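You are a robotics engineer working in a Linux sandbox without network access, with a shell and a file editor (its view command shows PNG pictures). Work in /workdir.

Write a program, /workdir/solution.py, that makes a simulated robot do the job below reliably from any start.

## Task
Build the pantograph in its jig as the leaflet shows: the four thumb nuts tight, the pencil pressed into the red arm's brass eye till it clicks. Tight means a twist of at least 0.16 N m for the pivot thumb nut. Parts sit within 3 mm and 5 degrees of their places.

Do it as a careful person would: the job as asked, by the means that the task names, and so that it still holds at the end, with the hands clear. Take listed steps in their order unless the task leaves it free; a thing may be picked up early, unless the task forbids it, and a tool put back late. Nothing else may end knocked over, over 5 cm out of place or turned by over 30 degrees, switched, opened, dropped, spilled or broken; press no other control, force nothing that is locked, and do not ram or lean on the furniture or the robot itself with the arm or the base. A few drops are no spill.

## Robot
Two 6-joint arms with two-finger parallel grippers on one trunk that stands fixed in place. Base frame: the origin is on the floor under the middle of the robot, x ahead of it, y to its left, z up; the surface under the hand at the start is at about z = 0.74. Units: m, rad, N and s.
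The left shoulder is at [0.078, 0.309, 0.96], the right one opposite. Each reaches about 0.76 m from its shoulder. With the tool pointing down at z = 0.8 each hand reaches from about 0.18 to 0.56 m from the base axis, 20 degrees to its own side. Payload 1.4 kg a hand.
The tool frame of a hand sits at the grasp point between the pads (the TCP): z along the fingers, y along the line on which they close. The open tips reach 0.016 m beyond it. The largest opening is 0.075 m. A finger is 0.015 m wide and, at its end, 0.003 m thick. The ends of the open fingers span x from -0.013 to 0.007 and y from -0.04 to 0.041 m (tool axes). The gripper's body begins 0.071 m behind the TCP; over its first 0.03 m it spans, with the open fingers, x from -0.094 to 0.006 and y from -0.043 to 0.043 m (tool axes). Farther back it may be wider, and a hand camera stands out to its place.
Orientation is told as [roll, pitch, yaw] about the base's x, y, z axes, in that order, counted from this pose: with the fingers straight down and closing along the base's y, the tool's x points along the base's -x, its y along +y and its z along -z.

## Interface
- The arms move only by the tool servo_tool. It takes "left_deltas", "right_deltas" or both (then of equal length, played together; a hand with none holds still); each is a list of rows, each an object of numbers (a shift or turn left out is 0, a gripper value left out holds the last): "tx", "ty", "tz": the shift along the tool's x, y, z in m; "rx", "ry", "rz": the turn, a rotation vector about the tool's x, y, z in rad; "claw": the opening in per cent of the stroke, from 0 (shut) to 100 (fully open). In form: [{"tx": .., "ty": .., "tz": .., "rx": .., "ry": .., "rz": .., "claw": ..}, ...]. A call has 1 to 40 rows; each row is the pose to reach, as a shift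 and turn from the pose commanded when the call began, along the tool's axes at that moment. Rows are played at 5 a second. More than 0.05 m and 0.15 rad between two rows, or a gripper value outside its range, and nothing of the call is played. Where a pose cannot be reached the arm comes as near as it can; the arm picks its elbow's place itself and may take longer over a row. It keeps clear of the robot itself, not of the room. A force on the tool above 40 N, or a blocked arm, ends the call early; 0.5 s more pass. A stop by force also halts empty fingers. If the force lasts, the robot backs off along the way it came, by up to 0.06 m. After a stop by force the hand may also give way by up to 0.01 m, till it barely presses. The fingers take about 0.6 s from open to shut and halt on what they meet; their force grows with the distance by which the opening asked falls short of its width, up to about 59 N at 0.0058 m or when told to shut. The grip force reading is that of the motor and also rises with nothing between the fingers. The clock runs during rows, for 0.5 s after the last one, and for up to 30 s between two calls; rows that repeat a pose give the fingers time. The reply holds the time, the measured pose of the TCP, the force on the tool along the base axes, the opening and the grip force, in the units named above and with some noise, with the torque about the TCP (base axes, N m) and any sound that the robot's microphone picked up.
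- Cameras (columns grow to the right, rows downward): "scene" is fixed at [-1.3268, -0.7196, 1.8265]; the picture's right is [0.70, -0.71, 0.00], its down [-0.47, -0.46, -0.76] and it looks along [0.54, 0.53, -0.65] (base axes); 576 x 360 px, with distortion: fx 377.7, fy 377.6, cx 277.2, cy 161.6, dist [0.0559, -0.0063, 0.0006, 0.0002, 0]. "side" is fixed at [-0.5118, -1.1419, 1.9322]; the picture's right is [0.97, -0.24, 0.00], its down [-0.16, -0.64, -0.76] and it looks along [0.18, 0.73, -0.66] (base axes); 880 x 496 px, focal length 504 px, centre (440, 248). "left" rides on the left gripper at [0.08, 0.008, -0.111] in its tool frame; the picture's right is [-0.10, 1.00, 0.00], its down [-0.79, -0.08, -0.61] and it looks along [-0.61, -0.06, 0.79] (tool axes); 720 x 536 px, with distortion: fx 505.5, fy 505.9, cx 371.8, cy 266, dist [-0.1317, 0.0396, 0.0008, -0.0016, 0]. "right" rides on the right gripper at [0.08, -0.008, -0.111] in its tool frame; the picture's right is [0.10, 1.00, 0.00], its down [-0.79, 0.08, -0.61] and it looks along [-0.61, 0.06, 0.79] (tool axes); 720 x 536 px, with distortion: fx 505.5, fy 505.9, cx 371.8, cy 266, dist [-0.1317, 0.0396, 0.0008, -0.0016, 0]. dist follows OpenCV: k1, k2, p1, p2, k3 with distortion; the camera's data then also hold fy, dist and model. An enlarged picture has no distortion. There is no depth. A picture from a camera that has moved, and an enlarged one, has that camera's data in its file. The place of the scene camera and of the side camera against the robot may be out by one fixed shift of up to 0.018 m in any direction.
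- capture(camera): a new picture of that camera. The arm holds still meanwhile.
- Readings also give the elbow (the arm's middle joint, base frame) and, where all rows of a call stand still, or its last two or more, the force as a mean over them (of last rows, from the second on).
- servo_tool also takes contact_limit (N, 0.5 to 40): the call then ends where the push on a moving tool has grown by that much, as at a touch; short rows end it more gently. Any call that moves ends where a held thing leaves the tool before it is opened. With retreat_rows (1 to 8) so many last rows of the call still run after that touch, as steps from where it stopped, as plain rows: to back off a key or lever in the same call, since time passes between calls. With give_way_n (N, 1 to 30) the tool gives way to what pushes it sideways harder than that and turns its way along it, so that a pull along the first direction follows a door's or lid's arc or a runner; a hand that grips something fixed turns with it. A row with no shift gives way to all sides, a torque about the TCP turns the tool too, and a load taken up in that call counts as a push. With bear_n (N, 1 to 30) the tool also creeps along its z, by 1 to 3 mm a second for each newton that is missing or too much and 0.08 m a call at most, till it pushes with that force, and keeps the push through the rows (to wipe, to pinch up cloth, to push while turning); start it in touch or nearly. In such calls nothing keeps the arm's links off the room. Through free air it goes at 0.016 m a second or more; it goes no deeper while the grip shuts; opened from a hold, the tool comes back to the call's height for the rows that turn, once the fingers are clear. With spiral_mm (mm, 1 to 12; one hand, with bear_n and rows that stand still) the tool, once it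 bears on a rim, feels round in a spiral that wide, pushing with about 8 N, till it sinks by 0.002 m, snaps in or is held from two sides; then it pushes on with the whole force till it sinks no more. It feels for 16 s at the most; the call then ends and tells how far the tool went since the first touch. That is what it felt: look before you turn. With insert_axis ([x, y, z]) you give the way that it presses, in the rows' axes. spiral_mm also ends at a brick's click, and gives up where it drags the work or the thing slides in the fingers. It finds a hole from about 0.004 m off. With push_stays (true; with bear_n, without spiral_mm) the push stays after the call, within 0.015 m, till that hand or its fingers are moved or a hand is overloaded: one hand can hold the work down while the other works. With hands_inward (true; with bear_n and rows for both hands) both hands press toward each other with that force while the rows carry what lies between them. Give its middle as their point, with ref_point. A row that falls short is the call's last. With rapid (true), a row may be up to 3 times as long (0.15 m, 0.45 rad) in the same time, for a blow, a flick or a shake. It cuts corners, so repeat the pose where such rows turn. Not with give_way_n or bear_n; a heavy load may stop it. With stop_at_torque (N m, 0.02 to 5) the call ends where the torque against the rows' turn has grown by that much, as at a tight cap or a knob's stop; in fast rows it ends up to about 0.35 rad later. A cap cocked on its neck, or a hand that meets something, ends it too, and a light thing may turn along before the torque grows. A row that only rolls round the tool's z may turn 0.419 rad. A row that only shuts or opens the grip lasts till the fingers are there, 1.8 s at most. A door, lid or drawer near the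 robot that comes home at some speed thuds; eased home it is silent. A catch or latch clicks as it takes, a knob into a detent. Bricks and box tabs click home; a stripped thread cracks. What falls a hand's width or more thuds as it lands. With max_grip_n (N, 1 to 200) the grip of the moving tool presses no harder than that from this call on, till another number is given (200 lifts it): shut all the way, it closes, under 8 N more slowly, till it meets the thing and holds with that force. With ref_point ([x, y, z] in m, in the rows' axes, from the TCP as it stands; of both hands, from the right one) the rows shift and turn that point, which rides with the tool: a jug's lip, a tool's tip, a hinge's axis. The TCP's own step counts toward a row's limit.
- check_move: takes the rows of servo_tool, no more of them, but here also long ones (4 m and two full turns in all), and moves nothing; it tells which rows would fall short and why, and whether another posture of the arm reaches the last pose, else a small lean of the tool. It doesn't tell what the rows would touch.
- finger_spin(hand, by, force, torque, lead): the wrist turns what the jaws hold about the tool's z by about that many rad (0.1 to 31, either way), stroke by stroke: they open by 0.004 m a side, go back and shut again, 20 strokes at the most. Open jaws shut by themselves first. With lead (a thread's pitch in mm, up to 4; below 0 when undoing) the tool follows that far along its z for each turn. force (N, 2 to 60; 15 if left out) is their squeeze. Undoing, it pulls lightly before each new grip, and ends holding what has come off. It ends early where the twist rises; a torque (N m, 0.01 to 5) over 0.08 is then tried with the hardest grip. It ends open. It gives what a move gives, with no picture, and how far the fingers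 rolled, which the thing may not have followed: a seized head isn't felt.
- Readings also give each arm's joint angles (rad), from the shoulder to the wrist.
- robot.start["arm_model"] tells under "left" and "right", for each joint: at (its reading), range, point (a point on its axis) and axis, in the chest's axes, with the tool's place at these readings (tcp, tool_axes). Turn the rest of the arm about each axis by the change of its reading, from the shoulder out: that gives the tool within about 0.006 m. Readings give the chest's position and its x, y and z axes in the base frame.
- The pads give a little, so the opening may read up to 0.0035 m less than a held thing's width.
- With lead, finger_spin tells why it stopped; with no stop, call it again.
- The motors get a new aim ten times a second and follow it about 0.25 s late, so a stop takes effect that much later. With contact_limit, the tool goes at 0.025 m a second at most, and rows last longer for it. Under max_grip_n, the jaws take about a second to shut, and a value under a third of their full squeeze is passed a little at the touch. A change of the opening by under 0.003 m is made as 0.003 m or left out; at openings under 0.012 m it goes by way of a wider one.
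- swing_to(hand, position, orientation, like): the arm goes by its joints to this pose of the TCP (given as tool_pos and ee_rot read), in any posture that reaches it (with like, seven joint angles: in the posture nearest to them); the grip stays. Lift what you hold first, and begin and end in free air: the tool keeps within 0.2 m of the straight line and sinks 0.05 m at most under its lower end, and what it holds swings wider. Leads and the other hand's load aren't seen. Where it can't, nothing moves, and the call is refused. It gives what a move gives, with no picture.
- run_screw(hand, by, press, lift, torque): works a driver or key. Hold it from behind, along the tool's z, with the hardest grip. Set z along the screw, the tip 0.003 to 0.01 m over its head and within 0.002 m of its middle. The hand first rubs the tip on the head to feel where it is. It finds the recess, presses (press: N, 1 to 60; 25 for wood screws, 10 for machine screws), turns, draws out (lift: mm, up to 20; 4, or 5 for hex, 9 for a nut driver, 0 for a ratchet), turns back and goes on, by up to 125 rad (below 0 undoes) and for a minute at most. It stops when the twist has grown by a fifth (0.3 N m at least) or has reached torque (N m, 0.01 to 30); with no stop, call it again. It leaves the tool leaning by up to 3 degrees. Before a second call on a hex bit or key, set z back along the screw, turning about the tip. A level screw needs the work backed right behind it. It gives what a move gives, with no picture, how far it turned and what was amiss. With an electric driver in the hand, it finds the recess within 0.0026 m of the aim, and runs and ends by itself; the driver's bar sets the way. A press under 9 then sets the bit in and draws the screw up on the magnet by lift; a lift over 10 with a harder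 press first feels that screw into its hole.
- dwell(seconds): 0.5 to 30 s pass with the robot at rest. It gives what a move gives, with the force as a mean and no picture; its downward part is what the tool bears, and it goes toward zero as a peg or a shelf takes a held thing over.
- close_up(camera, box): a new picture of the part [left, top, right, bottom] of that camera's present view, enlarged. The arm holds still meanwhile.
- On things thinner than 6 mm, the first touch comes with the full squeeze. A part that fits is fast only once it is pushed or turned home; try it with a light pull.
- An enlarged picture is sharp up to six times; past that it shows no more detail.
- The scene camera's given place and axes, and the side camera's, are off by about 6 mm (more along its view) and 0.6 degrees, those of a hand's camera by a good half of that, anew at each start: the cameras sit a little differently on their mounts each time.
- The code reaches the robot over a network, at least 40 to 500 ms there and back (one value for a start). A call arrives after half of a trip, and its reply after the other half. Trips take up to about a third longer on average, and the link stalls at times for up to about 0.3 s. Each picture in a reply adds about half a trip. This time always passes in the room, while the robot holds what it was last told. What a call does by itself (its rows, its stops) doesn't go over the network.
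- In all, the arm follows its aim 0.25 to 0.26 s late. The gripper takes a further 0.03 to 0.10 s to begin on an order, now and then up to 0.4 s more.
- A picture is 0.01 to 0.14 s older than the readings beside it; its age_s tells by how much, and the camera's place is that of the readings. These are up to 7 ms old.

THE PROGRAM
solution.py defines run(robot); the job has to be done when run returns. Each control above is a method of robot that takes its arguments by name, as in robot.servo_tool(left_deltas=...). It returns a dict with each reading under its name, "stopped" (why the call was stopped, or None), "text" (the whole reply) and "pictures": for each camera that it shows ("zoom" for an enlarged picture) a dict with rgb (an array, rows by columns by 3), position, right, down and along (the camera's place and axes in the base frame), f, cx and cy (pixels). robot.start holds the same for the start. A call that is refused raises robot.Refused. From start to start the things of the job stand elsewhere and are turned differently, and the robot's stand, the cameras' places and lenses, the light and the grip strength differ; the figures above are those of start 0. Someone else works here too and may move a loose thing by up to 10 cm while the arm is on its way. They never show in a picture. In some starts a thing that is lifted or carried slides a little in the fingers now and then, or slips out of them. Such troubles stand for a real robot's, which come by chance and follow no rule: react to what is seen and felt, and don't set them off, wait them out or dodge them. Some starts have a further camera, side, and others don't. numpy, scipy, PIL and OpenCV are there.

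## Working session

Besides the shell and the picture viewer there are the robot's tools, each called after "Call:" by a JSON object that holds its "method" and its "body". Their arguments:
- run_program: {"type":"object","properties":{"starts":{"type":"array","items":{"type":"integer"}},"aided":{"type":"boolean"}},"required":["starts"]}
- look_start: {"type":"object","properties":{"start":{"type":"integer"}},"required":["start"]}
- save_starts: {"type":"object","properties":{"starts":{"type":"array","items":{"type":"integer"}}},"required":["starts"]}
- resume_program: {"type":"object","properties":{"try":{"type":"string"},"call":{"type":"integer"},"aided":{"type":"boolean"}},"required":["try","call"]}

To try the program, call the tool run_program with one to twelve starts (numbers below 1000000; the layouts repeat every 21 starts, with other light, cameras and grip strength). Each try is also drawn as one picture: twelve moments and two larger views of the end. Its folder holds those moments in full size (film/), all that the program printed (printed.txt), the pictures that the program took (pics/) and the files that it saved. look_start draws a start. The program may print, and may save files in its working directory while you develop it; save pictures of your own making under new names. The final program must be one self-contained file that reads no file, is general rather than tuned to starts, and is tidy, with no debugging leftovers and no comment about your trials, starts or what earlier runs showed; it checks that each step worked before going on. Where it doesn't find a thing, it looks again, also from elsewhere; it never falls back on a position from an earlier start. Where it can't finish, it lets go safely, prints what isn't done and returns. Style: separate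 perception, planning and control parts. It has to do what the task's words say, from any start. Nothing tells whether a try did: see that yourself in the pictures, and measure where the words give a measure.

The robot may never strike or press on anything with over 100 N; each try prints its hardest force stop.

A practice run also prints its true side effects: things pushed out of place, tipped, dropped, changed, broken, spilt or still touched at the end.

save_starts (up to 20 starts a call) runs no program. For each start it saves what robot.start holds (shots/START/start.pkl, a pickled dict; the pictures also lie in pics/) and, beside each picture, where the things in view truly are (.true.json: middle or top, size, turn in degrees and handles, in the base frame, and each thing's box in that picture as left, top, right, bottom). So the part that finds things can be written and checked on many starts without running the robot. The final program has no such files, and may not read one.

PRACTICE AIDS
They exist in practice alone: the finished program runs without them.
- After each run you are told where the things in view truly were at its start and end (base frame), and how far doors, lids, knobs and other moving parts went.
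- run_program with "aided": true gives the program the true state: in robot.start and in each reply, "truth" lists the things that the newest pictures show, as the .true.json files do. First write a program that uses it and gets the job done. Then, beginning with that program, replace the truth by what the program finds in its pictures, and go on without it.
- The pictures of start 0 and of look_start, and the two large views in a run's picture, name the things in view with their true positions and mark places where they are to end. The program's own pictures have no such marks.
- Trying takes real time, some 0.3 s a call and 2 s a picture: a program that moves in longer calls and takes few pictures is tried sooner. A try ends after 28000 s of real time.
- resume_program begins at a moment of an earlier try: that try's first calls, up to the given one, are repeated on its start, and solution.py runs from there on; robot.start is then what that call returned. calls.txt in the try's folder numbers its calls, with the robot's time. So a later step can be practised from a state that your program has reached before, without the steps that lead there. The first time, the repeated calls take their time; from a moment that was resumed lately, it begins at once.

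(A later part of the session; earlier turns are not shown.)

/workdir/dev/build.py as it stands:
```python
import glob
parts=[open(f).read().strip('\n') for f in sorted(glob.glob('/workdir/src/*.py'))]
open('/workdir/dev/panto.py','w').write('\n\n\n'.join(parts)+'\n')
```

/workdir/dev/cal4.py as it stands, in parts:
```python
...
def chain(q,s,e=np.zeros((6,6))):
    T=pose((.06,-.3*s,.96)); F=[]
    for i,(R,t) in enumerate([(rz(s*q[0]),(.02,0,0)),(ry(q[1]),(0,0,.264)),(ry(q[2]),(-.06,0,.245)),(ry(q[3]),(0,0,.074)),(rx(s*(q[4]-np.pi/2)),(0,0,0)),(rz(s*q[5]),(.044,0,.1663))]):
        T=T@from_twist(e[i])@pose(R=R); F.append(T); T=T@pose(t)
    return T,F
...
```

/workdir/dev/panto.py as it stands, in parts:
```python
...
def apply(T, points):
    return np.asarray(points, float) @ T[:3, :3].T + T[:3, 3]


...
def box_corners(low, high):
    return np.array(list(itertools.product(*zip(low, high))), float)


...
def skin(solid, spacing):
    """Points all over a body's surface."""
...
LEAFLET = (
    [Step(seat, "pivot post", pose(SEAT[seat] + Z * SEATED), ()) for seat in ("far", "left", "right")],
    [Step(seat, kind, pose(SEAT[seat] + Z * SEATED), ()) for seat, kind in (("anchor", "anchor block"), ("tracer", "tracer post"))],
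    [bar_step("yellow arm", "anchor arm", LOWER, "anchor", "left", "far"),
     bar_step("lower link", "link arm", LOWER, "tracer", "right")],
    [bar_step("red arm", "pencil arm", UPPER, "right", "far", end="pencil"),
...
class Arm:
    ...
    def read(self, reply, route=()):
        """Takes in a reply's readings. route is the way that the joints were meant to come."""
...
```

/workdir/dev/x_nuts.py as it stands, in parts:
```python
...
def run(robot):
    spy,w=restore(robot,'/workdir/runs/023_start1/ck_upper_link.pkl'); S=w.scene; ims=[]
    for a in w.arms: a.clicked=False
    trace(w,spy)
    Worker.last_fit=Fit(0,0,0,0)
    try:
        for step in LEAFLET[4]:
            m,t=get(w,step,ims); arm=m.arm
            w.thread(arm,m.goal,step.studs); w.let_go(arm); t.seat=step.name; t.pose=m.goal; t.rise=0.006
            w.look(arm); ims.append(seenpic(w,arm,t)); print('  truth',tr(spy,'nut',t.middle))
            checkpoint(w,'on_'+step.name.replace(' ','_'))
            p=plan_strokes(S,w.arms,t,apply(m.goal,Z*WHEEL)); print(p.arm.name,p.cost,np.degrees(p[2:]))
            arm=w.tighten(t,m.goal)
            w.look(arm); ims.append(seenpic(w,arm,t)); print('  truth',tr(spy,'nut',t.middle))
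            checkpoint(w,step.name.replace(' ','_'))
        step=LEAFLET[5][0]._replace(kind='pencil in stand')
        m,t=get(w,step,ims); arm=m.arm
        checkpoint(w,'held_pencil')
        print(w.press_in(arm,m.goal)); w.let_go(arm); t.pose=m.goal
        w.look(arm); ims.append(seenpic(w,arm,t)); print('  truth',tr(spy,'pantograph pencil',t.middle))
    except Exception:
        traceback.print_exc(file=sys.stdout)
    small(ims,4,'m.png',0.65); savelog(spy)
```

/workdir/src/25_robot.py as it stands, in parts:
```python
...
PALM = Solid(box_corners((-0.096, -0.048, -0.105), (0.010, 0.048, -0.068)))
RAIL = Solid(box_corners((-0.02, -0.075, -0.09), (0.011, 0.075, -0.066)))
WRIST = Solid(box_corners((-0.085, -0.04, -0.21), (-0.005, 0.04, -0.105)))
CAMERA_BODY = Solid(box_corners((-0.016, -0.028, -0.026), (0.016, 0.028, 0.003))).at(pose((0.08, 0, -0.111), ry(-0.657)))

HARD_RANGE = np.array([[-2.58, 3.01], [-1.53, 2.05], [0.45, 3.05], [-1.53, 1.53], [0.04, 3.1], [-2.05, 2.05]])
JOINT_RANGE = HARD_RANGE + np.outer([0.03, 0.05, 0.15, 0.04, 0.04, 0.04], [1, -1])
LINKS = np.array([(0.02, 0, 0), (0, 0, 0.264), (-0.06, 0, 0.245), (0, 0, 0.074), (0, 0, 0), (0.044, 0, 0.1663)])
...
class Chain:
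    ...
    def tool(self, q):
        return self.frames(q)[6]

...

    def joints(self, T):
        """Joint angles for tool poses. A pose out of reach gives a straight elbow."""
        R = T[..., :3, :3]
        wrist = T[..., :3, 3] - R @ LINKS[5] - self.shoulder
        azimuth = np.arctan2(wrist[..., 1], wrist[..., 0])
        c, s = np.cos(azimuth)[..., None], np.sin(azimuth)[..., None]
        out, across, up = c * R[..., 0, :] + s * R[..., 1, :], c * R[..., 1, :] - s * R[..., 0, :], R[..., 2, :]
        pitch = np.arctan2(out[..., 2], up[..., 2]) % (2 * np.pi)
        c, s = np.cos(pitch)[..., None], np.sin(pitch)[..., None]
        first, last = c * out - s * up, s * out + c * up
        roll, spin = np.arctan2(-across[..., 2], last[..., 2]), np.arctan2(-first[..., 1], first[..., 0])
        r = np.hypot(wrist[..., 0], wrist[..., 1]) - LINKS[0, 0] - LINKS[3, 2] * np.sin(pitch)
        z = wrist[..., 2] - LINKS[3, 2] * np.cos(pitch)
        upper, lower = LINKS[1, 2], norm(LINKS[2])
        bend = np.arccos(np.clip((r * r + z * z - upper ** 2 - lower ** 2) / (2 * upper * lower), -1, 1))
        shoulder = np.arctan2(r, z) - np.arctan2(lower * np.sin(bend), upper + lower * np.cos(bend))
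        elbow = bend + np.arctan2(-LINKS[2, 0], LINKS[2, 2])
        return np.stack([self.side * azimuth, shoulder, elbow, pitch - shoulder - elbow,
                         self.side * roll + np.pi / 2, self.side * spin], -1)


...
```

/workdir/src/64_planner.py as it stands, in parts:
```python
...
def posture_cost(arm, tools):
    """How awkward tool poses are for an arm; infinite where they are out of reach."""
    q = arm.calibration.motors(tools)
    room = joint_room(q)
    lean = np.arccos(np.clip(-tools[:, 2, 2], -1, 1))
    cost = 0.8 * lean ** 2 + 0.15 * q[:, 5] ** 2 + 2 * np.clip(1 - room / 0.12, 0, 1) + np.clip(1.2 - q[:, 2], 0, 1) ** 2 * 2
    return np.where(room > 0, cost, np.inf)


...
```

```bash
cd /workdir; python - <<'EOF'
def sub(path,a,b,n=1):
    s=open(path).read(); assert s.count(a)>=1,(path,a); open(path,'w').write(s.replace(a,b) if n==0 else s.replace(a,b,n))
p='src/25_robot.py'
sub(p,'''
HARD_RANGE =''','''HAND_OUTLINE = np.vstack([skin(PALM, 0.03), skin(RAIL, 0.03), skin(WRIST, 0.04), skin(CAMERA_BODY, 0.03),
                          box_corners((0, -0.045, -0.03), (0, 0.045, 0.015))])

HARD_RANGE =''')
sub(p,'''    def joints(self, T):''','''    def body_room(self, q):
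        """How far the hand is from the plate and the foot on which the arm stands."""
        x, y, z = (apply(self.tool(q), HAND_OUTLINE) - self.shoulder).T
        plate = np.maximum.reduce([x - 0.12, -self.side * y - 0.148, abs(z + 0.1265) - 0.0075])
        return min(plate.min(), np.maximum(np.hypot(x, y) - 0.05, z - 0.051).min())

    def joints(self, T):''')
p='src/64_planner.py'
sub(p,'''    return np.where(room > 0, cost, np.inf)
''','''    cost[room <= 0] = np.inf
    rearmost = (tools[:, 0, :3] @ HAND_OUTLINE.T).min(1) + tools[:, 0, 3] - arm.chain.shoulder[0]
    for k in np.flatnonzero((room > 0) & (rearmost < 0.18)):
        gap = arm.chain.body_room(q[k])
        cost[k] += np.interp(gap, (0.012, 0.035), (3, 0)) if gap > 0.012 else np.inf
    return cost
''')
EOF
python dev/build.py; python - <<'EOF'
s=open('/workdir/dev/x_nuts.py').read()
s=s.replace("runs/023_start1/ck_upper_link.pkl","runs/034_start1/ck_far_nut.pkl").replace("in LEAFLET[4]:","in LEAFLET[4][1:]:")
open('/workdir/solution.py','w').write(s)
EOF
```

```text
(no output)
```

Call:
{"method": "resume_program", "body": {"try": "runs/034_start1", "call": 535, "aided": true}}

```text
start 1: the program ran to its end; ended at 1449 s after 211 calls; force stops 0; side effects: none; picture: runs/036_start1/film.png
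truly, at the start (base frame, m): pivot post middle [0.662, -0.073, 0.767], turned -110.0 degrees; tracer post middle [0.331, -0.348, 0.749], turned 130.0 degrees; pivot post middle [0.404, -0.282, 0.767], turned -15.0 degrees; pivot post middle [0.644, -0.43, 0.767], turned -164.0 degrees; anchor block middle [0.619, -0.208, 0.763], turned -94.0 degrees; anchor arm middle [0.414, 0.329, 0.759], turned 166.0 degrees; link arm middle [0.424, 0.368, 0.759], turned 166.0 degrees; pencil arm middle [0.433, 0.407, 0.759], turned 166.0 degrees; link arm middle [0.442, 0.446, 0.759], turned 166.0 degrees; pivot thumb nut middle [0.371, -0.326, 0.747], turned 71.0 degrees; pivot thumb nut middle [0.301, -0.415, 0.747], turned -74.0 degrees; pivot thumb nut middle [0.51, -0.214, 0.747], turned 128.0 degrees; pivot thumb nut middle [0.734, -0.313, 0.747], turned -58.0 degrees; pantograph pencil middle [0.457, -0.427, 0.783], turned -82.0 degrees; arm rest middle [0.428, 0.388, 0.748], turned -104.0 degrees; post holder middle [0.515, -0.305, 0.749], turned -90.0 degrees
truly, at the end (base frame, m): pivot post middle [0.45, -0.06, 0.771], turned -92.0 degrees; tracer post middle [0.343, 0.03, 0.771], turned 0.0 degrees; pivot post middle [0.557, 0.03, 0.771], turned -2.0 degrees; pivot post middle [0.45, 0.12, 0.771], turned -92.0 degrees; anchor block middle [0.343, 0.21, 0.767], turned 0.0 degrees; anchor arm middle [0.45, 0.12, 0.777], turned 140.0 degrees; link arm middle [0.396, -0.015, 0.777], turned 140.0 degrees; pencil arm middle [0.449, -0.06, 0.783], turned -140.0 degrees; link arm middle [0.396, 0.075, 0.783], turned -140.0 degrees; pivot thumb nut middle [0.557, 0.03, 0.793], turned 15.0 degrees; pivot thumb nut middle [0.45, 0.12, 0.793], turned -29.0 degrees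; pivot thumb nut middle [0.45, -0.06, 0.793], turned 25.0 degrees; pivot thumb nut middle [0.734, -0.313, 0.747], turned -58.0 degrees; pantograph pencil middle [0.457, -0.427, 0.783], turned -82.0 degrees; post holder middle [0.515, -0.305, 0.749], turned -90.0 degrees; side upright middle [0.46, 0.635, 0.845], turned -90.0 degrees
4 0.0247 [4.9, -2.7, 2.2] 
[636 1152s]   stroke 0.04 0.0251 [3.0, -1.4, 1.6] 
[638 1162s]   stroke 0.59 0.0247 [3.9, -2.7, 1.7] 
[642 1172s]   stroke 0.43 0.0243 [4.3, -2.1, 2.2] 
  truth ([0.45, 0.12, 0.793], -29.0, 0, [0.786, 0.8])
[ck left_nut call 645 t=1175]
right nut right final 2.4 0.026 [ 509.1 -206.8  758. ] lean 9 yaw 65 -> [447.7 -52.1 803.9] lean 10 yaw 30
 seen [ 509.4 -204.   739.7] yaw 5 tilt 0.9
[661 1200s]   hold 0.81 75 [-0.1  0.2  1.3 -2.6  0.2  0.5] 0.0247
 held 0.0247 0.81 75 [-0.1  0.2  1.3 -2.6  0.2  0.5]
[664 1202s]   hold 0.89 75 [-0.2  0.2  1.5 -4.6  0.6  0.8] 0.0247
[668 1207s]   work [105.6 -91.3  36.9] tilt 0.8 [-2.4, -2.5, 5.3] 
[672 1210s]   hold 0.87 75 [-0.5  0.2  1.9 -4.8 -1.4  0.9] 0.0247
[681 1219s]   work [106.  -90.8  30.3] tilt 1.2 [-4.3, -1.7, 3.5] 
  truth ([0.45, -0.06, 0.799], 93.0, 0, [0.792, 0.806])
[ck on_right_nut call 684 t=1222]
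right 1.7697849153860146 [ 10.   83.1 -20.1]
[692 1237s]   stroke 0.07 0.0243 [-3.5, -2.5, -0.7] 
[694 1247s]   stroke 0.04 0.0247 [0.5, -0.9, 1.8] 
[696 1256s]   stroke 0.01 0.0243 [-3.8, -3.9, 4.3] 
[698 1265s]   stroke 0.06 0.0247 [0.8, 0.1, 2.9] 
[702 1276s]   stroke 0.06 0.0247 [-0.3, -0.3, 0.3] 
[704 1285s]   stroke 0.03 0.0243 [0.8, 0.3, 1.7] 
[707 1295s]   stroke 0.02 0.0251 [-2.9, -2.4, 4.2] 
[709 1305s]   stroke 0.05 0.0243 [0.5, -1.4, -1.5] 
[711 1314s]   stroke 0.07 0.0247 [-3.4, -3.9, 2.6] 
[713 1323s]   stroke 0.06 0.0247 [-5.5, -3.1, -0.4] 
[715 1332s]   stroke 0.06 0.0243 [-2.9, -2.0, -0.8] 
[717 1342s]   stroke 0.05 0.0251 [-2.3, -2.5, 3.5] 
[719 1351s]   stroke 0.03 0.0243 [-4.1, -2.0, 2.1] 
[721 1360s]   stroke 0.04 0.0243 [-3.5, -3.4, 3.0] 
[725 1371s]   stroke 0.04 0.0251 [-0.6, -0.9, 1.7] 
[727 1380s]   stroke 0.05 0.0243 [-2.0, -2.0, -0.4] 
[729 1389s]   stroke 0.06 0.0247 [-0.1, -0.8, 2.3] 
[732 1399s]   stroke 0.08 0.0247 [-1.8, -2.0, -0.3] 
[735 1409s]   stroke 0.04 0.0243 [-4.9, -3.0, 2.6] 
[737 1418s]   stroke 0.04 0.0251 [-3.4, -3.6, 3.3] 
[739 1428s]   stroke 0.1 0.0243 [-1.4, -3.1, 3.6] 
[741 1437s]   stroke 0.63 0.0243 [-1.8, -3.7, 0.9] 
[743 1446s]   stroke 0.45 0.0243 [-3.0, -3.1, 4.1] 
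  truth ([0.45, -0.06, 0.793], 25.0, 0, [0.786, 0.8])
[ck right_nut call 746 t=1449]
Traceback (most recent call last):
  File "solution.py", line 9, in run
    m,t=get(w,step,ims); arm=m.arm
        ~~~^^^^^^^^^^^^
  File "<string>", line 58, in get
  File "<string>", line 66, in get1
  File "<string>", line 48, in choose
ValueError: min() iterable argument is empty
```

```bash
cd /workdir; grep -v stroke runs/036_start1/printed.txt; grep stroke runs/036_start1/printed.txt | awk '{printf "%s ", $4}'
```

```text
left nut right final 3.0 0.026 [ 299.2 -400.9  758.2] lean 28 yaw -74 -> [447.2 125.8 804.7] lean 28 yaw 45
 seen [ 299.7 -406.5  740.5] yaw 1 tilt 0.2
[552 906s]   hold 0.96 83 [-1.   0.3 -0.2  0.5 -6.7 -0.3] 0.0247
 held 0.0247 0.96 83 [-1.   0.3 -0.2  0.5 -6.7 -0.3]
[555 907s]   hold 0.99 83 [-1.1  0.3 -0.1  1.1 -7.  -0.6] 0.0247
[560 913s]   work [106.2  88.5  31. ] tilt 0.9 [-1.5, -1.1, 3.5] 
  truth ([0.45, 0.12, 0.799], 47.0, 0, [0.792, 0.806])
[ck on_left_nut call 563 t=916]
left 1.7401758585927365 [  0.   25.8 -77.3]
  truth ([0.45, 0.12, 0.793], -29.0, 0, [0.786, 0.8])
[ck left_nut call 645 t=1175]
right nut right final 2.4 0.026 [ 509.1 -206.8  758. ] lean 9 yaw 65 -> [447.7 -52.1 803.9] lean 10 yaw 30
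 seen [ 509.4 -204.   739.7] yaw 5 tilt 0.9
[661 1200s]   hold 0.81 75 [-0.1  0.2  1.3 -2.6  0.2  0.5] 0.0247
 held 0.0247 0.81 75 [-0.1  0.2  1.3 -2.6  0.2  0.5]
[664 1202s]   hold 0.89 75 [-0.2  0.2  1.5 -4.6  0.6  0.8] 0.0247
[668 1207s]   work [105.6 -91.3  36.9] tilt 0.8 [-2.4, -2.5, 5.3] 
[672 1210s]   hold 0.87 75 [-0.5  0.2  1.9 -4.8 -1.4  0.9] 0.0247
[681 1219s]   work [106.  -90.8  30.3] tilt 1.2 [-4.3, -1.7, 3.5] 
  truth ([0.45, -0.06, 0.799], 93.0, 0, [0.792, 0.806])
[ck on_right_nut call 684 t=1222]
right 1.7697849153860146 [ 10.   83.1 -20.1]
  truth ([0.45, -0.06, 0.793], 25.0, 0, [0.786, 0.8])
[ck right_nut call 746 t=1449]
Traceback (most recent call last):
  File "solution.py", line 9, in run
    m,t=get(w,step,ims); arm=m.arm
        ~~~^^^^^^^^^^^^
  File "<string>", line 58, in get
  File "<string>", line 66, in get1
  File "<string>", line 48, in choose
ValueError: min() iterable argument is empty
0.07 0.03 0.04 0.08 0.09 0.05 0.07 0.09 0.06 0.1 0.05 0.06 0.05 0.03 0.05 0.07 0.05 0.08 0.07 0.04 0.04 0.59 0.43 0.07 0.04 0.01 0.06 0.06 0.03 0.02 0.05 0.07 0.06 0.06 0.05 0.03 0.04 0.04 0.05 0.06 0.08 0.04 0.04 0.1 0.63 0.45 
```

```bash
cd /workdir; ls; wc -l src/*.py; cat dev/h.py; cat dev/x_nuts.py
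```

```text
dev
dump.py
m1.png
m2.png
m3.png
mont.py
pics
rot.py
runs
shots
solution.py
src
start0
   149 src/10_geometry.py
   152 src/15_shapes.py
    86 src/20_things.py
   108 src/25_robot.py
   163 src/30_vision.py
    72 src/35_jig.py
   215 src/40_parts.py
    80 src/45_calibration.py
   194 src/50_scene.py
    62 src/60_terrain.py
    66 src/62_grasps.py
   146 src/64_planner.py
   213 src/70_arm.py
   172 src/80_worker.py
   121 src/85_skills.py
  1999 total
import sys; sys.path.insert(0,'/workdir/dev')
sys.dont_write_bytecode=True
import panto
from panto import *
import traceback
exec(open('/workdir/dev/dbg.py').read())
class Spy:
    def __init__(s,robot,n=0):
        s.r=robot; s.n=n; s.start=robot.start; s.Refused=robot.Refused; s.log=[]; s.clock=0; s.truth=robot.start.get('truth')
    def __getattr__(s,name):
        if name.startswith('__'): raise AttributeError(name)
        f=getattr(s.r,name)
        def call(**kw):
            r=f(**kw); s.n+=1
            s.clock=r.get('clock',s.clock); s.truth=r.get('truth',s.truth)
            s.log.append((s.n,name,kw,{k:v for k,v in r.items() if k!='pictures'}))
            return r
        return call
def checkpoint(w,label):
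    spy=w.arms[0].robot
    for a in w.arms: a.robot=None
    pickle.dump((spy.n,w),open(f'ck_{label}.pkl','wb'))
    for a in w.arms: a.robot=spy
    print(f'[ck {label} call {spy.n} t={spy.clock:.0f}]')
def restore(robot,path):
    n,w=pickle.load(open(path,'rb'))
    spy=Spy(robot,n)
    for a in w.arms: a.robot=spy; a.__dict__.setdefault('clicked',False); a.__dict__.setdefault('in_step',True)
    return spy,w
def savelog(spy): pickle.dump(spy.log,open('log.pkl','wb'))
def mm(v): return np.round(np.array(v)*1000,1)
def describe(T):
    return f'{mm(T[:3,3])} yaw {np.degrees(heading(T[:3,0])):.0f} tilt {np.degrees(np.arccos(np.clip(T[2,2],-1,1))):.1f}'
def tooldesc(T):
    return f'{mm(T[:3,3])} lean {np.degrees(np.arccos(np.clip(-T[2,2],-1,1))):.0f} yaw {np.degrees(heading(T[:3,1]))-90:.0f}'
def seat_pose(S,name): return S.jig@pose(SEAT[name]-Z*JIG_THICKNESS)
def near_truth(spy,kind,p):
    ts=[t for t in (spy.truth or []) if kind in t['name']]
    return min(ts,key=lambda t:norm(np.array(t['centre'])-p)) if ts else None
def tr(spy,kind,p):
    t=near_truth(spy,kind,p)
    return t and (t['centre'],t['yaw'],t['tilt'],t['foot_top_z'])
def extra(r):
    return ' | '.join(l for l in r['text'].split('\n') if not any(l.startswith(k) for k in('left_','right_','chest','clock','right joints','left joints','stops so far')))
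def choose(w,kind,goal):
    ms=[(plan_move(w.scene,w.arms,t,goal),t) for t in w.scene.loose(kind)]
    ms=[x for x in ms if x[0]]
    return min(ms,key=lambda x:x[0].cost)
def say(step,t,m):
    print(step.name,m.arm.name,'final' if m.final else 'RELAY',round(m.cost,1),m.grasp.width,tooldesc(t.pose@m.grasp.tool),'->',tooldesc(m.goal@m.grasp.tool))
def heldpic(arm):
    tp=tool_picture(arm,arm.last_picture); return draw(tp,[(shown(tp,arm.held.shape,arm.hold),(0,0,255))])
def seenpic(w,arm,t):
    p=w.scene.view(arm,arm.last_picture); return draw(p,[(shown(p,t.shape,t.pose),(0,0,255))])
def small(ims,n,name,k=0.5): montage([cv2.resize(i,None,fx=k,fy=k,interpolation=cv2.INTER_AREA) for i in ims],n,name)
def get(w,step,ims):
    for k in range(3):
        try: return get1(w,step,ims)
        except Trouble as e:
            print('TROUBLE',e)
            for a in w.arms:
                if not a.parked: a.move(shifted(a.pose,Z*0.04))
def get1(w,step,ims):
    goal=w.scene.jig@step.place
    while True:
        m,t=choose(w,step.kind,goal); w.inspect(m.arm,t,t.pose@m.grasp.tool)
        m,t=choose(w,step.kind,goal); say(step,t,m); arm=m.arm
        ex=w.examine
        def spyex(arm,t):
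            try: ex(arm,t)
            finally: ims.append(seenpic(w,arm,t)); print(' seen',describe(t.pose))
        w.examine=spyex
        try: w.pick(t,m)
        finally: del w.examine
        fit=w.carry(arm,m.goal,0.04); ims.append(heldpic(arm))
        print(' held',arm.opening,round(fit.support,2),fit.count,mm(to_twist(arm.hold@m.grasp.tool)))
        if m.final: return m,t
        w.lay_down(arm,m.goal); w.let_go(arm)
def trace(w,spy):
    """Prints what the skills do."""
    import functools
    def wrapm(cls,name,after):
        f=getattr(cls,name)
        if hasattr(f,'orig'): f=f.orig
        def g(self,*a,**k):
            r=f(self,*a,**k); after(self,r,*a); return r
        g.orig=f; setattr(cls,name,g)
    def pre(): return f'[{spy.n} {spy.clock:.0f}s]'
    wrapm(Worker,'check_hold',lambda s,fit,arm:print(pre(),'  hold',round(fit.support,2),fit.count,mm(to_twist(arm.hold@arm.grasp.tool)),arm.opening))
    def worked(arm,r,stages,point,*a):
        T=arm.load; print(pre(),'  work',mm(apply(inv(w.scene.jig),apply(T,point))),'tilt',round(np.degrees(np.arccos(np.clip(T[2,2],-1,1))),1),spy.log[-1][3][arm.name+'_contact_force'],extra(spy.log[-1][3]))
    wrapm(Arm,'work',worked)
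    def ran(arm,r,*a):
        kw=spy.log[-1][2]; rep=spy.log[-1][3]
        if kw.get('max_grip_n')==TURNING_GRIP: print(pre(),'  stroke',arm.twist,arm.opening,rep[arm.name+'_contact_force'],extra(rep))
        elif extra(rep): print(pre(),'  note',extra(rep))
    wrapm(Arm,'run',ran)
exec(open('/workdir/dev/h.py').read())
def run(robot):
    spy,w=restore(robot,'/workdir/runs/023_start1/ck_upper_link.pkl'); S=w.scene; ims=[]
    for a in w.arms: a.clicked=False
    trace(w,spy)
    Worker.last_fit=Fit(0,0,0,0)
    try:
        for step in LEAFLET[4]:
            m,t=get(w,step,ims); arm=m.arm
            w.thread(arm,m.goal,step.studs); w.let_go(arm); t.seat=step.name; t.pose=m.goal; t.rise=0.006
            w.look(arm); ims.append(seenpic(w,arm,t)); print('  truth',tr(spy,'nut',t.middle))
            checkpoint(w,'on_'+step.name.replace(' ','_'))
            p=plan_strokes(S,w.arms,t,apply(m.goal,Z*WHEEL)); print(p.arm.name,p.cost,np.degrees(p[2:]))
            arm=w.tighten(t,m.goal)
            w.look(arm); ims.append(seenpic(w,arm,t)); print('  truth',tr(spy,'nut',t.middle))
            checkpoint(w,step.name.replace(' ','_'))
        step=LEAFLET[5][0]._replace(kind='pencil in stand')
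        m,t=get(w,step,ims); arm=m.arm
        checkpoint(w,'held_pencil')
        print(w.press_in(arm,m.goal)); w.let_go(arm); t.pose=m.goal
        w.look(arm); ims.append(seenpic(w,arm,t)); print('  truth',tr(spy,'pantograph pencil',t.middle))
    except Exception:
        traceback.print_exc(file=sys.stdout)
    small(ims,4,'m.png',0.65); savelog(spy)
```

```bash
cd /workdir; cat src/00*.py src/10_geometry.py src/15_shapes.py src/20_things.py 2>/dev/null
```

```text
import copy
import functools
import itertools
from collections import namedtuple

import cv2
import numpy as np
from scipy.spatial import ConvexHull
from scipy.spatial.transform import Rotation

# ----------------------------------------------------------------------------
# Geometry. Poses are 4 x 4 matrices, twists are (shift, turn) in a pose's own axes.
# ----------------------------------------------------------------------------

X, Y, Z = np.eye(3)
DOWN = np.diag([-1.0, 1.0, -1.0])


def unit(v):
    v = np.asarray(v, float)
    return v / (np.linalg.norm(v, axis=-1, keepdims=True) + 1e-12)


def norm(v):
    return float(np.linalg.norm(v))


def wrap(angle, period=2 * np.pi):
    return (angle + period / 2) % period - period / 2


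def rot(vector):
    return cv2.Rodrigues(np.asarray(vector, float))[0]


def rotvec(R):
    return Rotation.from_matrix(R).as_rotvec()


def rx(a):
    c, s = np.cos(a), np.sin(a)
    return np.array([[1, 0, 0], [0, c, -s], [0, s, c]])


def ry(a):
    c, s = np.cos(a), np.sin(a)
    return np.array([[c, 0, s], [0, 1, 0], [-s, 0, c]])


def rz(a):
    c, s = np.cos(a), np.sin(a)
    return np.array([[c, -s, 0], [s, c, 0], [0, 0, 1]])


def pose(t=(0, 0, 0), R=None):
    T = np.eye(4)
    T[:3, 3] = t
    if R is not None:
        T[:3, :3] = R
    return T


def inv(T):
    return pose(-T[:3, :3].T @ T[:3, 3], T[:3, :3].T)


def apply(T, points):
    return np.asarray(points, float) @ T[:3, :3].T + T[:3, 3]


def shifted(T, shift):
    return pose(T[:3, 3] + shift, T[:3, :3])


def turned(T, vector, about):
    """T turned by a rotation vector about a point, both in the outer frame."""
    R = rot(vector)
    return pose(about + R @ (T[:3, 3] - about), R @ T[:3, :3])


def between(start, end, share):
    turn = rotvec(end[:3, :3] @ start[:3, :3].T)
    return pose(start[:3, 3] + (end - start)[:3, 3] * share, rot(turn * share) @ start[:3, :3])


def from_twist(twist):
    return pose(twist[:3], rot(twist[3:]))


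def to_twist(T):
    return np.r_[T[:3, 3], rotvec(T[:3, :3])]


def adjoint(T):
    """Carries twists from T's own axes to the outer frame."""
    R = T[:3, :3]
    return np.block([[R, np.cross(T[:3, 3], R.T).T], [np.zeros((3, 3)), R]])


def spread(shift, turn):
    """Covariance of a twist from its standard deviations."""
    return np.diag(np.r_[np.ones(3) * shift, np.ones(3) * turn] ** 2)


def heading(v):
    return float(np.arctan2(v[1], v[0]))


def level(angle):
    return np.array([np.cos(angle), np.sin(angle), 0.0])


def angle_between(a, b):
    return float(np.arccos(np.clip(unit(a) @ unit(b), -1, 1)))


def box_corners(low, high):
    return np.array(list(itertools.product(*zip(low, high))), float)


class Solid:
    """A convex body, as its corners and its faces: inside, normals @ point < offsets."""

    def __init__(self, corners):
        self.corners = np.array(corners, float)
        planes = np.unique(np.round(ConvexHull(self.corners).equations, 7), axis=0)
        self.normals, self.offsets = planes[:, :3], -planes[:, 3]
        self.middle = self.corners.mean(0)
        self.radius = np.linalg.norm(self.corners - self.middle, axis=1).max()

    def at(self, T):
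        other = object.__new__(Solid)
        other.corners, other.middle, other.radius = apply(T, self.corners), apply(T, self.middle), self.radius
        other.normals = self.normals @ T[:3, :3].T
        other.offsets = self.offsets + other.normals @ T[:3, 3]
        return other

    def distance(self, points):
        """How far points lie outside at least; negative inside."""
        return (points @ self.normals.T - self.offsets).max(-1)

    def hides(self, points, eye, grow=0.0):
        """Whether the body lies between each point and the eye."""
        room = self.offsets + grow - points @ self.normals.T
        rate = (eye - points) @ self.normals.T
        share = room / np.where(abs(rate) < 1e-12, 1e-12, rate)
        enter = np.where(rate <= -1e-12, share, 0).max(-1)
        leave = np.where(rate > -1e-12, share, 1).min(-1)
        return enter < leave
# ----------------------------------------------------------------------------
# Shapes, and the edges that they show to an eye
# ----------------------------------------------------------------------------

Edges = namedtuple("Edges", "point tangent inward colour")
ANY, DARK, LIGHT = (0, 0, 0), (-1, -1, -1), (1, 1, 1)


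def join(parts):
    return Edges(*(np.concatenate(column) for column in zip(*parts)))


def some(edges, keep):
    return Edges(*(column[keep] for column in edges))


def moved(edges, T):
    R = T[:3, :3]
    return Edges(apply(T, edges.point), edges.tangent @ R.T, edges.inward @ R.T, edges.colour)


def line_edges(a, b, inward, count, colour=ANY, trim=0.1):
    """Samples of a straight edge. colour is how the inside differs from the outside, if known."""
    a, b = np.array(a, float), np.array(b, float)
    along = np.linspace(trim, 1 - trim, count)[:, None]
    return Edges(a + (b - a) * along, *(np.tile(unit(v), (count, 1)) for v in (b - a, inward, colour)))


def outline_edges(corners, count, colour=ANY, trim=0.15):
    corners = np.array(corners, float)
    middle = corners.mean(0)
    return join([line_edges(a, b, middle - (a + b) / 2, count, colour, trim)
                 for a, b in zip(corners, np.roll(corners, -1, 0))])


def ring_edges(centre, radius, count, colour=ANY):
    a = (np.arange(count) + 0.5) / count * 2 * np.pi
    out = np.c_[np.cos(a), np.sin(a), 0 * a]
    return Edges(centre + radius * out, np.cross(Z, out), -out, np.tile(unit(colour), (count, 1)))


def square(centre, side):
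    return centre + side / 2 * np.array([[-1, -1, 0], [1, -1, 0], [1, 1, 0], [-1, 1, 0]])


class Block:
    """A box about the z axis, with rounded edges."""

    def __init__(self, stuff, length, width, bottom, top, colour=ANY, rounding=0.0, creases=False):
        self.stuff = stuff
        self.centre = Z * (bottom + top) / 2
        self.half = np.array([length, width, top - bottom]) / 2
        self.colour, self.rounding, self.creases = colour, rounding, creases
        self.solid = Solid(box_corners(self.centre - self.half, self.centre + self.half))

    def edges(self, eye):
        core, parts = self.half - self.rounding, []
        for k, a, b in itertools.product(range(3), (-1, 1), (-1, 1)):
            i, j = (k + 1) % 3, (k + 2) % 3
            axis, first, second = np.eye(3)[k], a * np.eye(3)[i], b * np.eye(3)[j]
            middle = self.centre + (first + second) * core
            facing = [(eye - middle) @ side > self.rounding for side in (first, second)]
            if facing[0] != facing[1]:
                out, colour = unit(np.cross(axis, eye - middle)), self.colour
                out *= np.sign(out @ (first + second))
            elif facing[0] and self.creases:
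                out, colour = unit(first + second), ANY
            else:
                continue
            middle = middle + out * self.rounding
            inward = -out if facing[0] != facing[1] else first - second
            count = int(np.clip(core[k] / 0.001, 3, 30))
            parts.append(line_edges(middle - axis * core[k], middle + axis * core[k], inward, count, colour,
                                    min(0.25, 0.0008 / core[k])))
        return join(parts)


class Round:
    """A cylinder or cone about the z axis. ends tells which of its two rims show as edges."""

    def __init__(self, stuff, bottom, top, lower, upper=None, colour=ANY, ends=(True, True)):
        self.stuff = stuff
        self.rims = ((bottom, lower), (top, lower if upper is None else upper))
        self.colour, self.ends = colour, ends
        self.solid = Solid(np.vstack([ring_edges(Z * z, max(r, 1e-4), 12).point for z, r in self.rims]))

    def edges(self, eye):
        (bottom, lower), (top, upper) = self.rims
        slope = (upper - lower) / (top - bottom)
        limit = (lower + slope * (eye[2] - bottom)) / max(norm(eye[:2]), 1e-6)
        parts = [line_edges(X, Y, Z, 0)]
        if abs(limit) < 1:
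            for side in (-1, 1):
                out = level(heading(eye) + side * np.arccos(limit))
                parts.append(line_edges(Z * bottom + out * lower, Z * top + out * upper, -out,
                                        int(np.clip((top - bottom) / 0.0018, 1, 20)), self.colour, 0.15))
        for (z, radius), sign, shown in zip(self.rims, (-1, 1), self.ends):
            if shown:
                ring = ring_edges(Z * z, radius, int(np.clip(radius / 0.0004, 8, 36)), self.colour)
                wall = -ring.inward @ level(heading(eye)) > limit
                if (eye[2] - z) * sign > 0:
                    parts.append(some(ring, ~wall))
                else:
                    parts.append(some(ring._replace(inward=ring.inward * 0.1 - sign * Z), wall))
        return join(parts)


class Mark:
    """A round hole or rim in a top face."""
    solid = None

    def __init__(self, centre, radius):
        self.centre = np.array(centre, float)
        self.ring = ring_edges(self.centre, radius, int(np.clip(radius / 0.0003, 14, 36)))

    def edges(self, eye):
        return some(self.ring, np.full(len(self.ring.point), unit(eye - self.centre)[2] > 0.2))


def skin(solid, spacing):
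    """Points all over a body's surface."""
    points = []
    for triangle in solid.corners[ConvexHull(solid.corners).simplices]:
        count = int(np.linalg.norm(triangle - np.roll(triangle, 1, 0), axis=1).max() / spacing * 1.5) + 1
        points += [np.array([i, j, count - i - j]) @ triangle / count for i in range(count + 1) for j in range(count + 1 - i)]
    points = np.vstack([solid.corners, points])
    first = np.unique(np.round(points / spacing), axis=0, return_index=True)[1]
    return points[np.union1d(first, np.arange(len(solid.corners)))]


class Shape:
    """Pieces that make up a thing. Its true edges may lie off theirs by the roughness."""

    def __init__(self, *pieces, roughness=0.00012):
        self.pieces, self.roughness = pieces, roughness
        self.solids = [piece.solid for piece in pieces if piece.solid]
        self.corners = np.vstack([solid.corners for solid in self.solids])
        self.skin = np.vstack([skin(solid, 0.006) for solid in self.solids])
        self.middle = (self.corners.min(0) + self.corners.max(0)) / 2

    def edges(self, eye):
        parts = []
        for piece in self.pieces:
            edges = piece.edges(eye)
            for solid in self.solids:
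                if solid is not piece.solid:
                    edges = some(edges, ~solid.hides(edges.point, eye, -0.0002))
            parts.append(edges)
        return join(parts)

    def at(self, T):
        return [solid.at(T) for solid in self.solids]
# ----------------------------------------------------------------------------
# The things of the job. The jig's frame lies on its top, in the tracer post's socket.
# A part's frame lies in the middle of its underside.
# ----------------------------------------------------------------------------

TABLE = 0.74
JIG_THICKNESS = 0.02
PITCH = 0.14
RISE = PITCH * np.sin(np.radians(50))
SEAT = {"tracer": np.array([0, 0, 0.0]), "left": np.array([RISE, 0.09, 0]),
        "right": np.array([RISE, -0.09, 0]), "far": np.array([2 * RISE, 0, 0]),
        "anchor": np.array([0, 0.18, 0]), "pencil": np.array([0, -0.18, 0])}
POST_SEATS = ("far", "left", "right", "tracer")
BOARD = np.array([[RISE - 0.135, -0.215, 0], [RISE + 0.135, -0.215, 0],
                  [RISE + 0.135, 0.215, 0], [RISE - 0.135, 0.215, 0]])
SCREWS = np.array([[-0.01475, 0.09, 0], [-0.01475, -0.09, 0], [RISE + 0.12, 0.2, 0], [RISE + 0.12, -0.2, 0]])
PROP = pose((0.040, -0.146, 0), rz(np.radians(40)))
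WORK_AREA = np.array([[-0.12, -0.56], [0.48, 0.54]])
CLUTTER_HEIGHT = 0.22

SHOULDER = 0.030
STUD_TOP = 0.054
ARM_THICKNESS = 0.006
NUT_HEIGHT = 0.014
NUT_WIDTH = 0.026
WHEEL = 0.009
REST_TOP = TABLE + 0.016


def stud(top, chamfer, tip):
    return (Round("steel", SHOULDER, top - chamfer, 0.00295, ends=(False, False)),
            Round("steel", top - chamfer, top, 0.00295, tip, ends=(False, True)))


def bar(stuff, holes):
    return Shape(Block(stuff, PITCH * (holes - 1) + 0.024, 0.018, 0, ARM_THICKNESS),
                 *(Mark((PITCH * (k - (holes - 1) / 2), 0, ARM_THICKNESS), 0.0033) for k in range(holes)))


PENCIL = (Round("gold", 0.041, 0.053, 0.008, ends=(True, False)), Round("gold", 0, 0.041, 0.004, ends=(False, False)),
          Round("gold", 0.053, 0.057, 0.008, 0.004, ends=(False, False)),
          Round("gold", 0.057, 0.081, 0.004, ends=(False, True)))
SHAPES = {
    "pivot post": Shape(Block("black", 0.0177, 0.0177, 0.008, SHOULDER, DARK, 0.0008),
                        Round("white", 0.002, 0.008, 0.0042, 0.005, ends=(False, False)),
                        Round("white", 0, 0.002, 0.002, 0.0042, ends=(False, False)), *stud(STUD_TOP, 0.0012, 0.0018)),
    "tracer post": Shape(Block("gold", 0.0177, 0.0177, 0.008, SHOULDER, ANY, 0.0008),
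                         Round("steel", 0, 0.008, 0.0001, 0.0042, ends=(False, False)), *stud(STUD_TOP, 0.0012, 0.0018)),
    "anchor block": Shape(Block("teal", 0.032, 0.032, 0, SHOULDER, ANY, 0.0008, creases=True), *stud(0.046, 0.002, 0.0016)),
    "thumb nut": Shape(Round("white", 0.0045, NUT_HEIGHT, 0.01255, ends=(True, False)),
                       Round("white", 0, 0.0045, 0.008, ends=(True, False)),
                       Mark(Z * NUT_HEIGHT, 0.012), Mark(Z * NUT_HEIGHT, 0.0039), roughness=0.00025),
    "anchor arm": bar("yellow", 3),
    "link arm": bar("blue", 2),
    "pencil arm": bar("red", 3),
    "pencil": Shape(*PENCIL),
    "pencil in stand": Shape(*PENCIL, Block("brown", 0.044, 0.044, -0.003, 0.041)),
    "pencil stand": Shape(Block("brown", 0.044, 0.044, -0.003, 0.041)),
    "post holder": Shape(Block("brown", 0.1, 0.13, 0, 0.018)),
    "board": Shape(Block("wood", 0.27, 0.43, -JIG_THICKNESS, 0)),
    "rail": Shape(Block("brown", 0.016, 0.06, -0.008, 0)),
    "prop": Shape(Block("brown", 0.024, 0.03, 0, 0.02, DARK)),
}
BARS = ("anchor arm", "link arm", "pencil arm")
POSTS = ("pivot post", "tracer post")


SEATED = -0.016
LOWER, UPPER, TOP = SEATED + SHOULDER + ARM_THICKNESS * np.arange(3)
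Step = namedtuple("Step", "name kind place studs")


def bar_step(name, kind, height, *studs, end=None):
    first, last = SEAT[end or studs[0]], SEAT[studs[-1]]
    return Step(name, kind, pose((first + last) / 2 + Z * height, rz(heading(first - last))), studs)


LEAFLET = (
    [Step(seat, "pivot post", pose(SEAT[seat] + Z * SEATED), ()) for seat in ("far", "left", "right")],
    [Step(seat, kind, pose(SEAT[seat] + Z * SEATED), ()) for seat, kind in (("anchor", "anchor block"), ("tracer", "tracer post"))],
    [bar_step("yellow arm", "anchor arm", LOWER, "anchor", "left", "far"),
     bar_step("lower link", "link arm", LOWER, "tracer", "right")],
    [bar_step("red arm", "pencil arm", UPPER, "right", "far", end="pencil"),
     bar_step("upper link", "link arm", UPPER, "tracer", "left")],
    [Step(seat + " nut", "thumb nut", pose(SEAT[seat] + Z * TOP), (seat,)) for seat in POST_SEATS],
    [Step("pencil", "pencil", pose(SEAT["pencil"] + Z * SEATED), ())])
```

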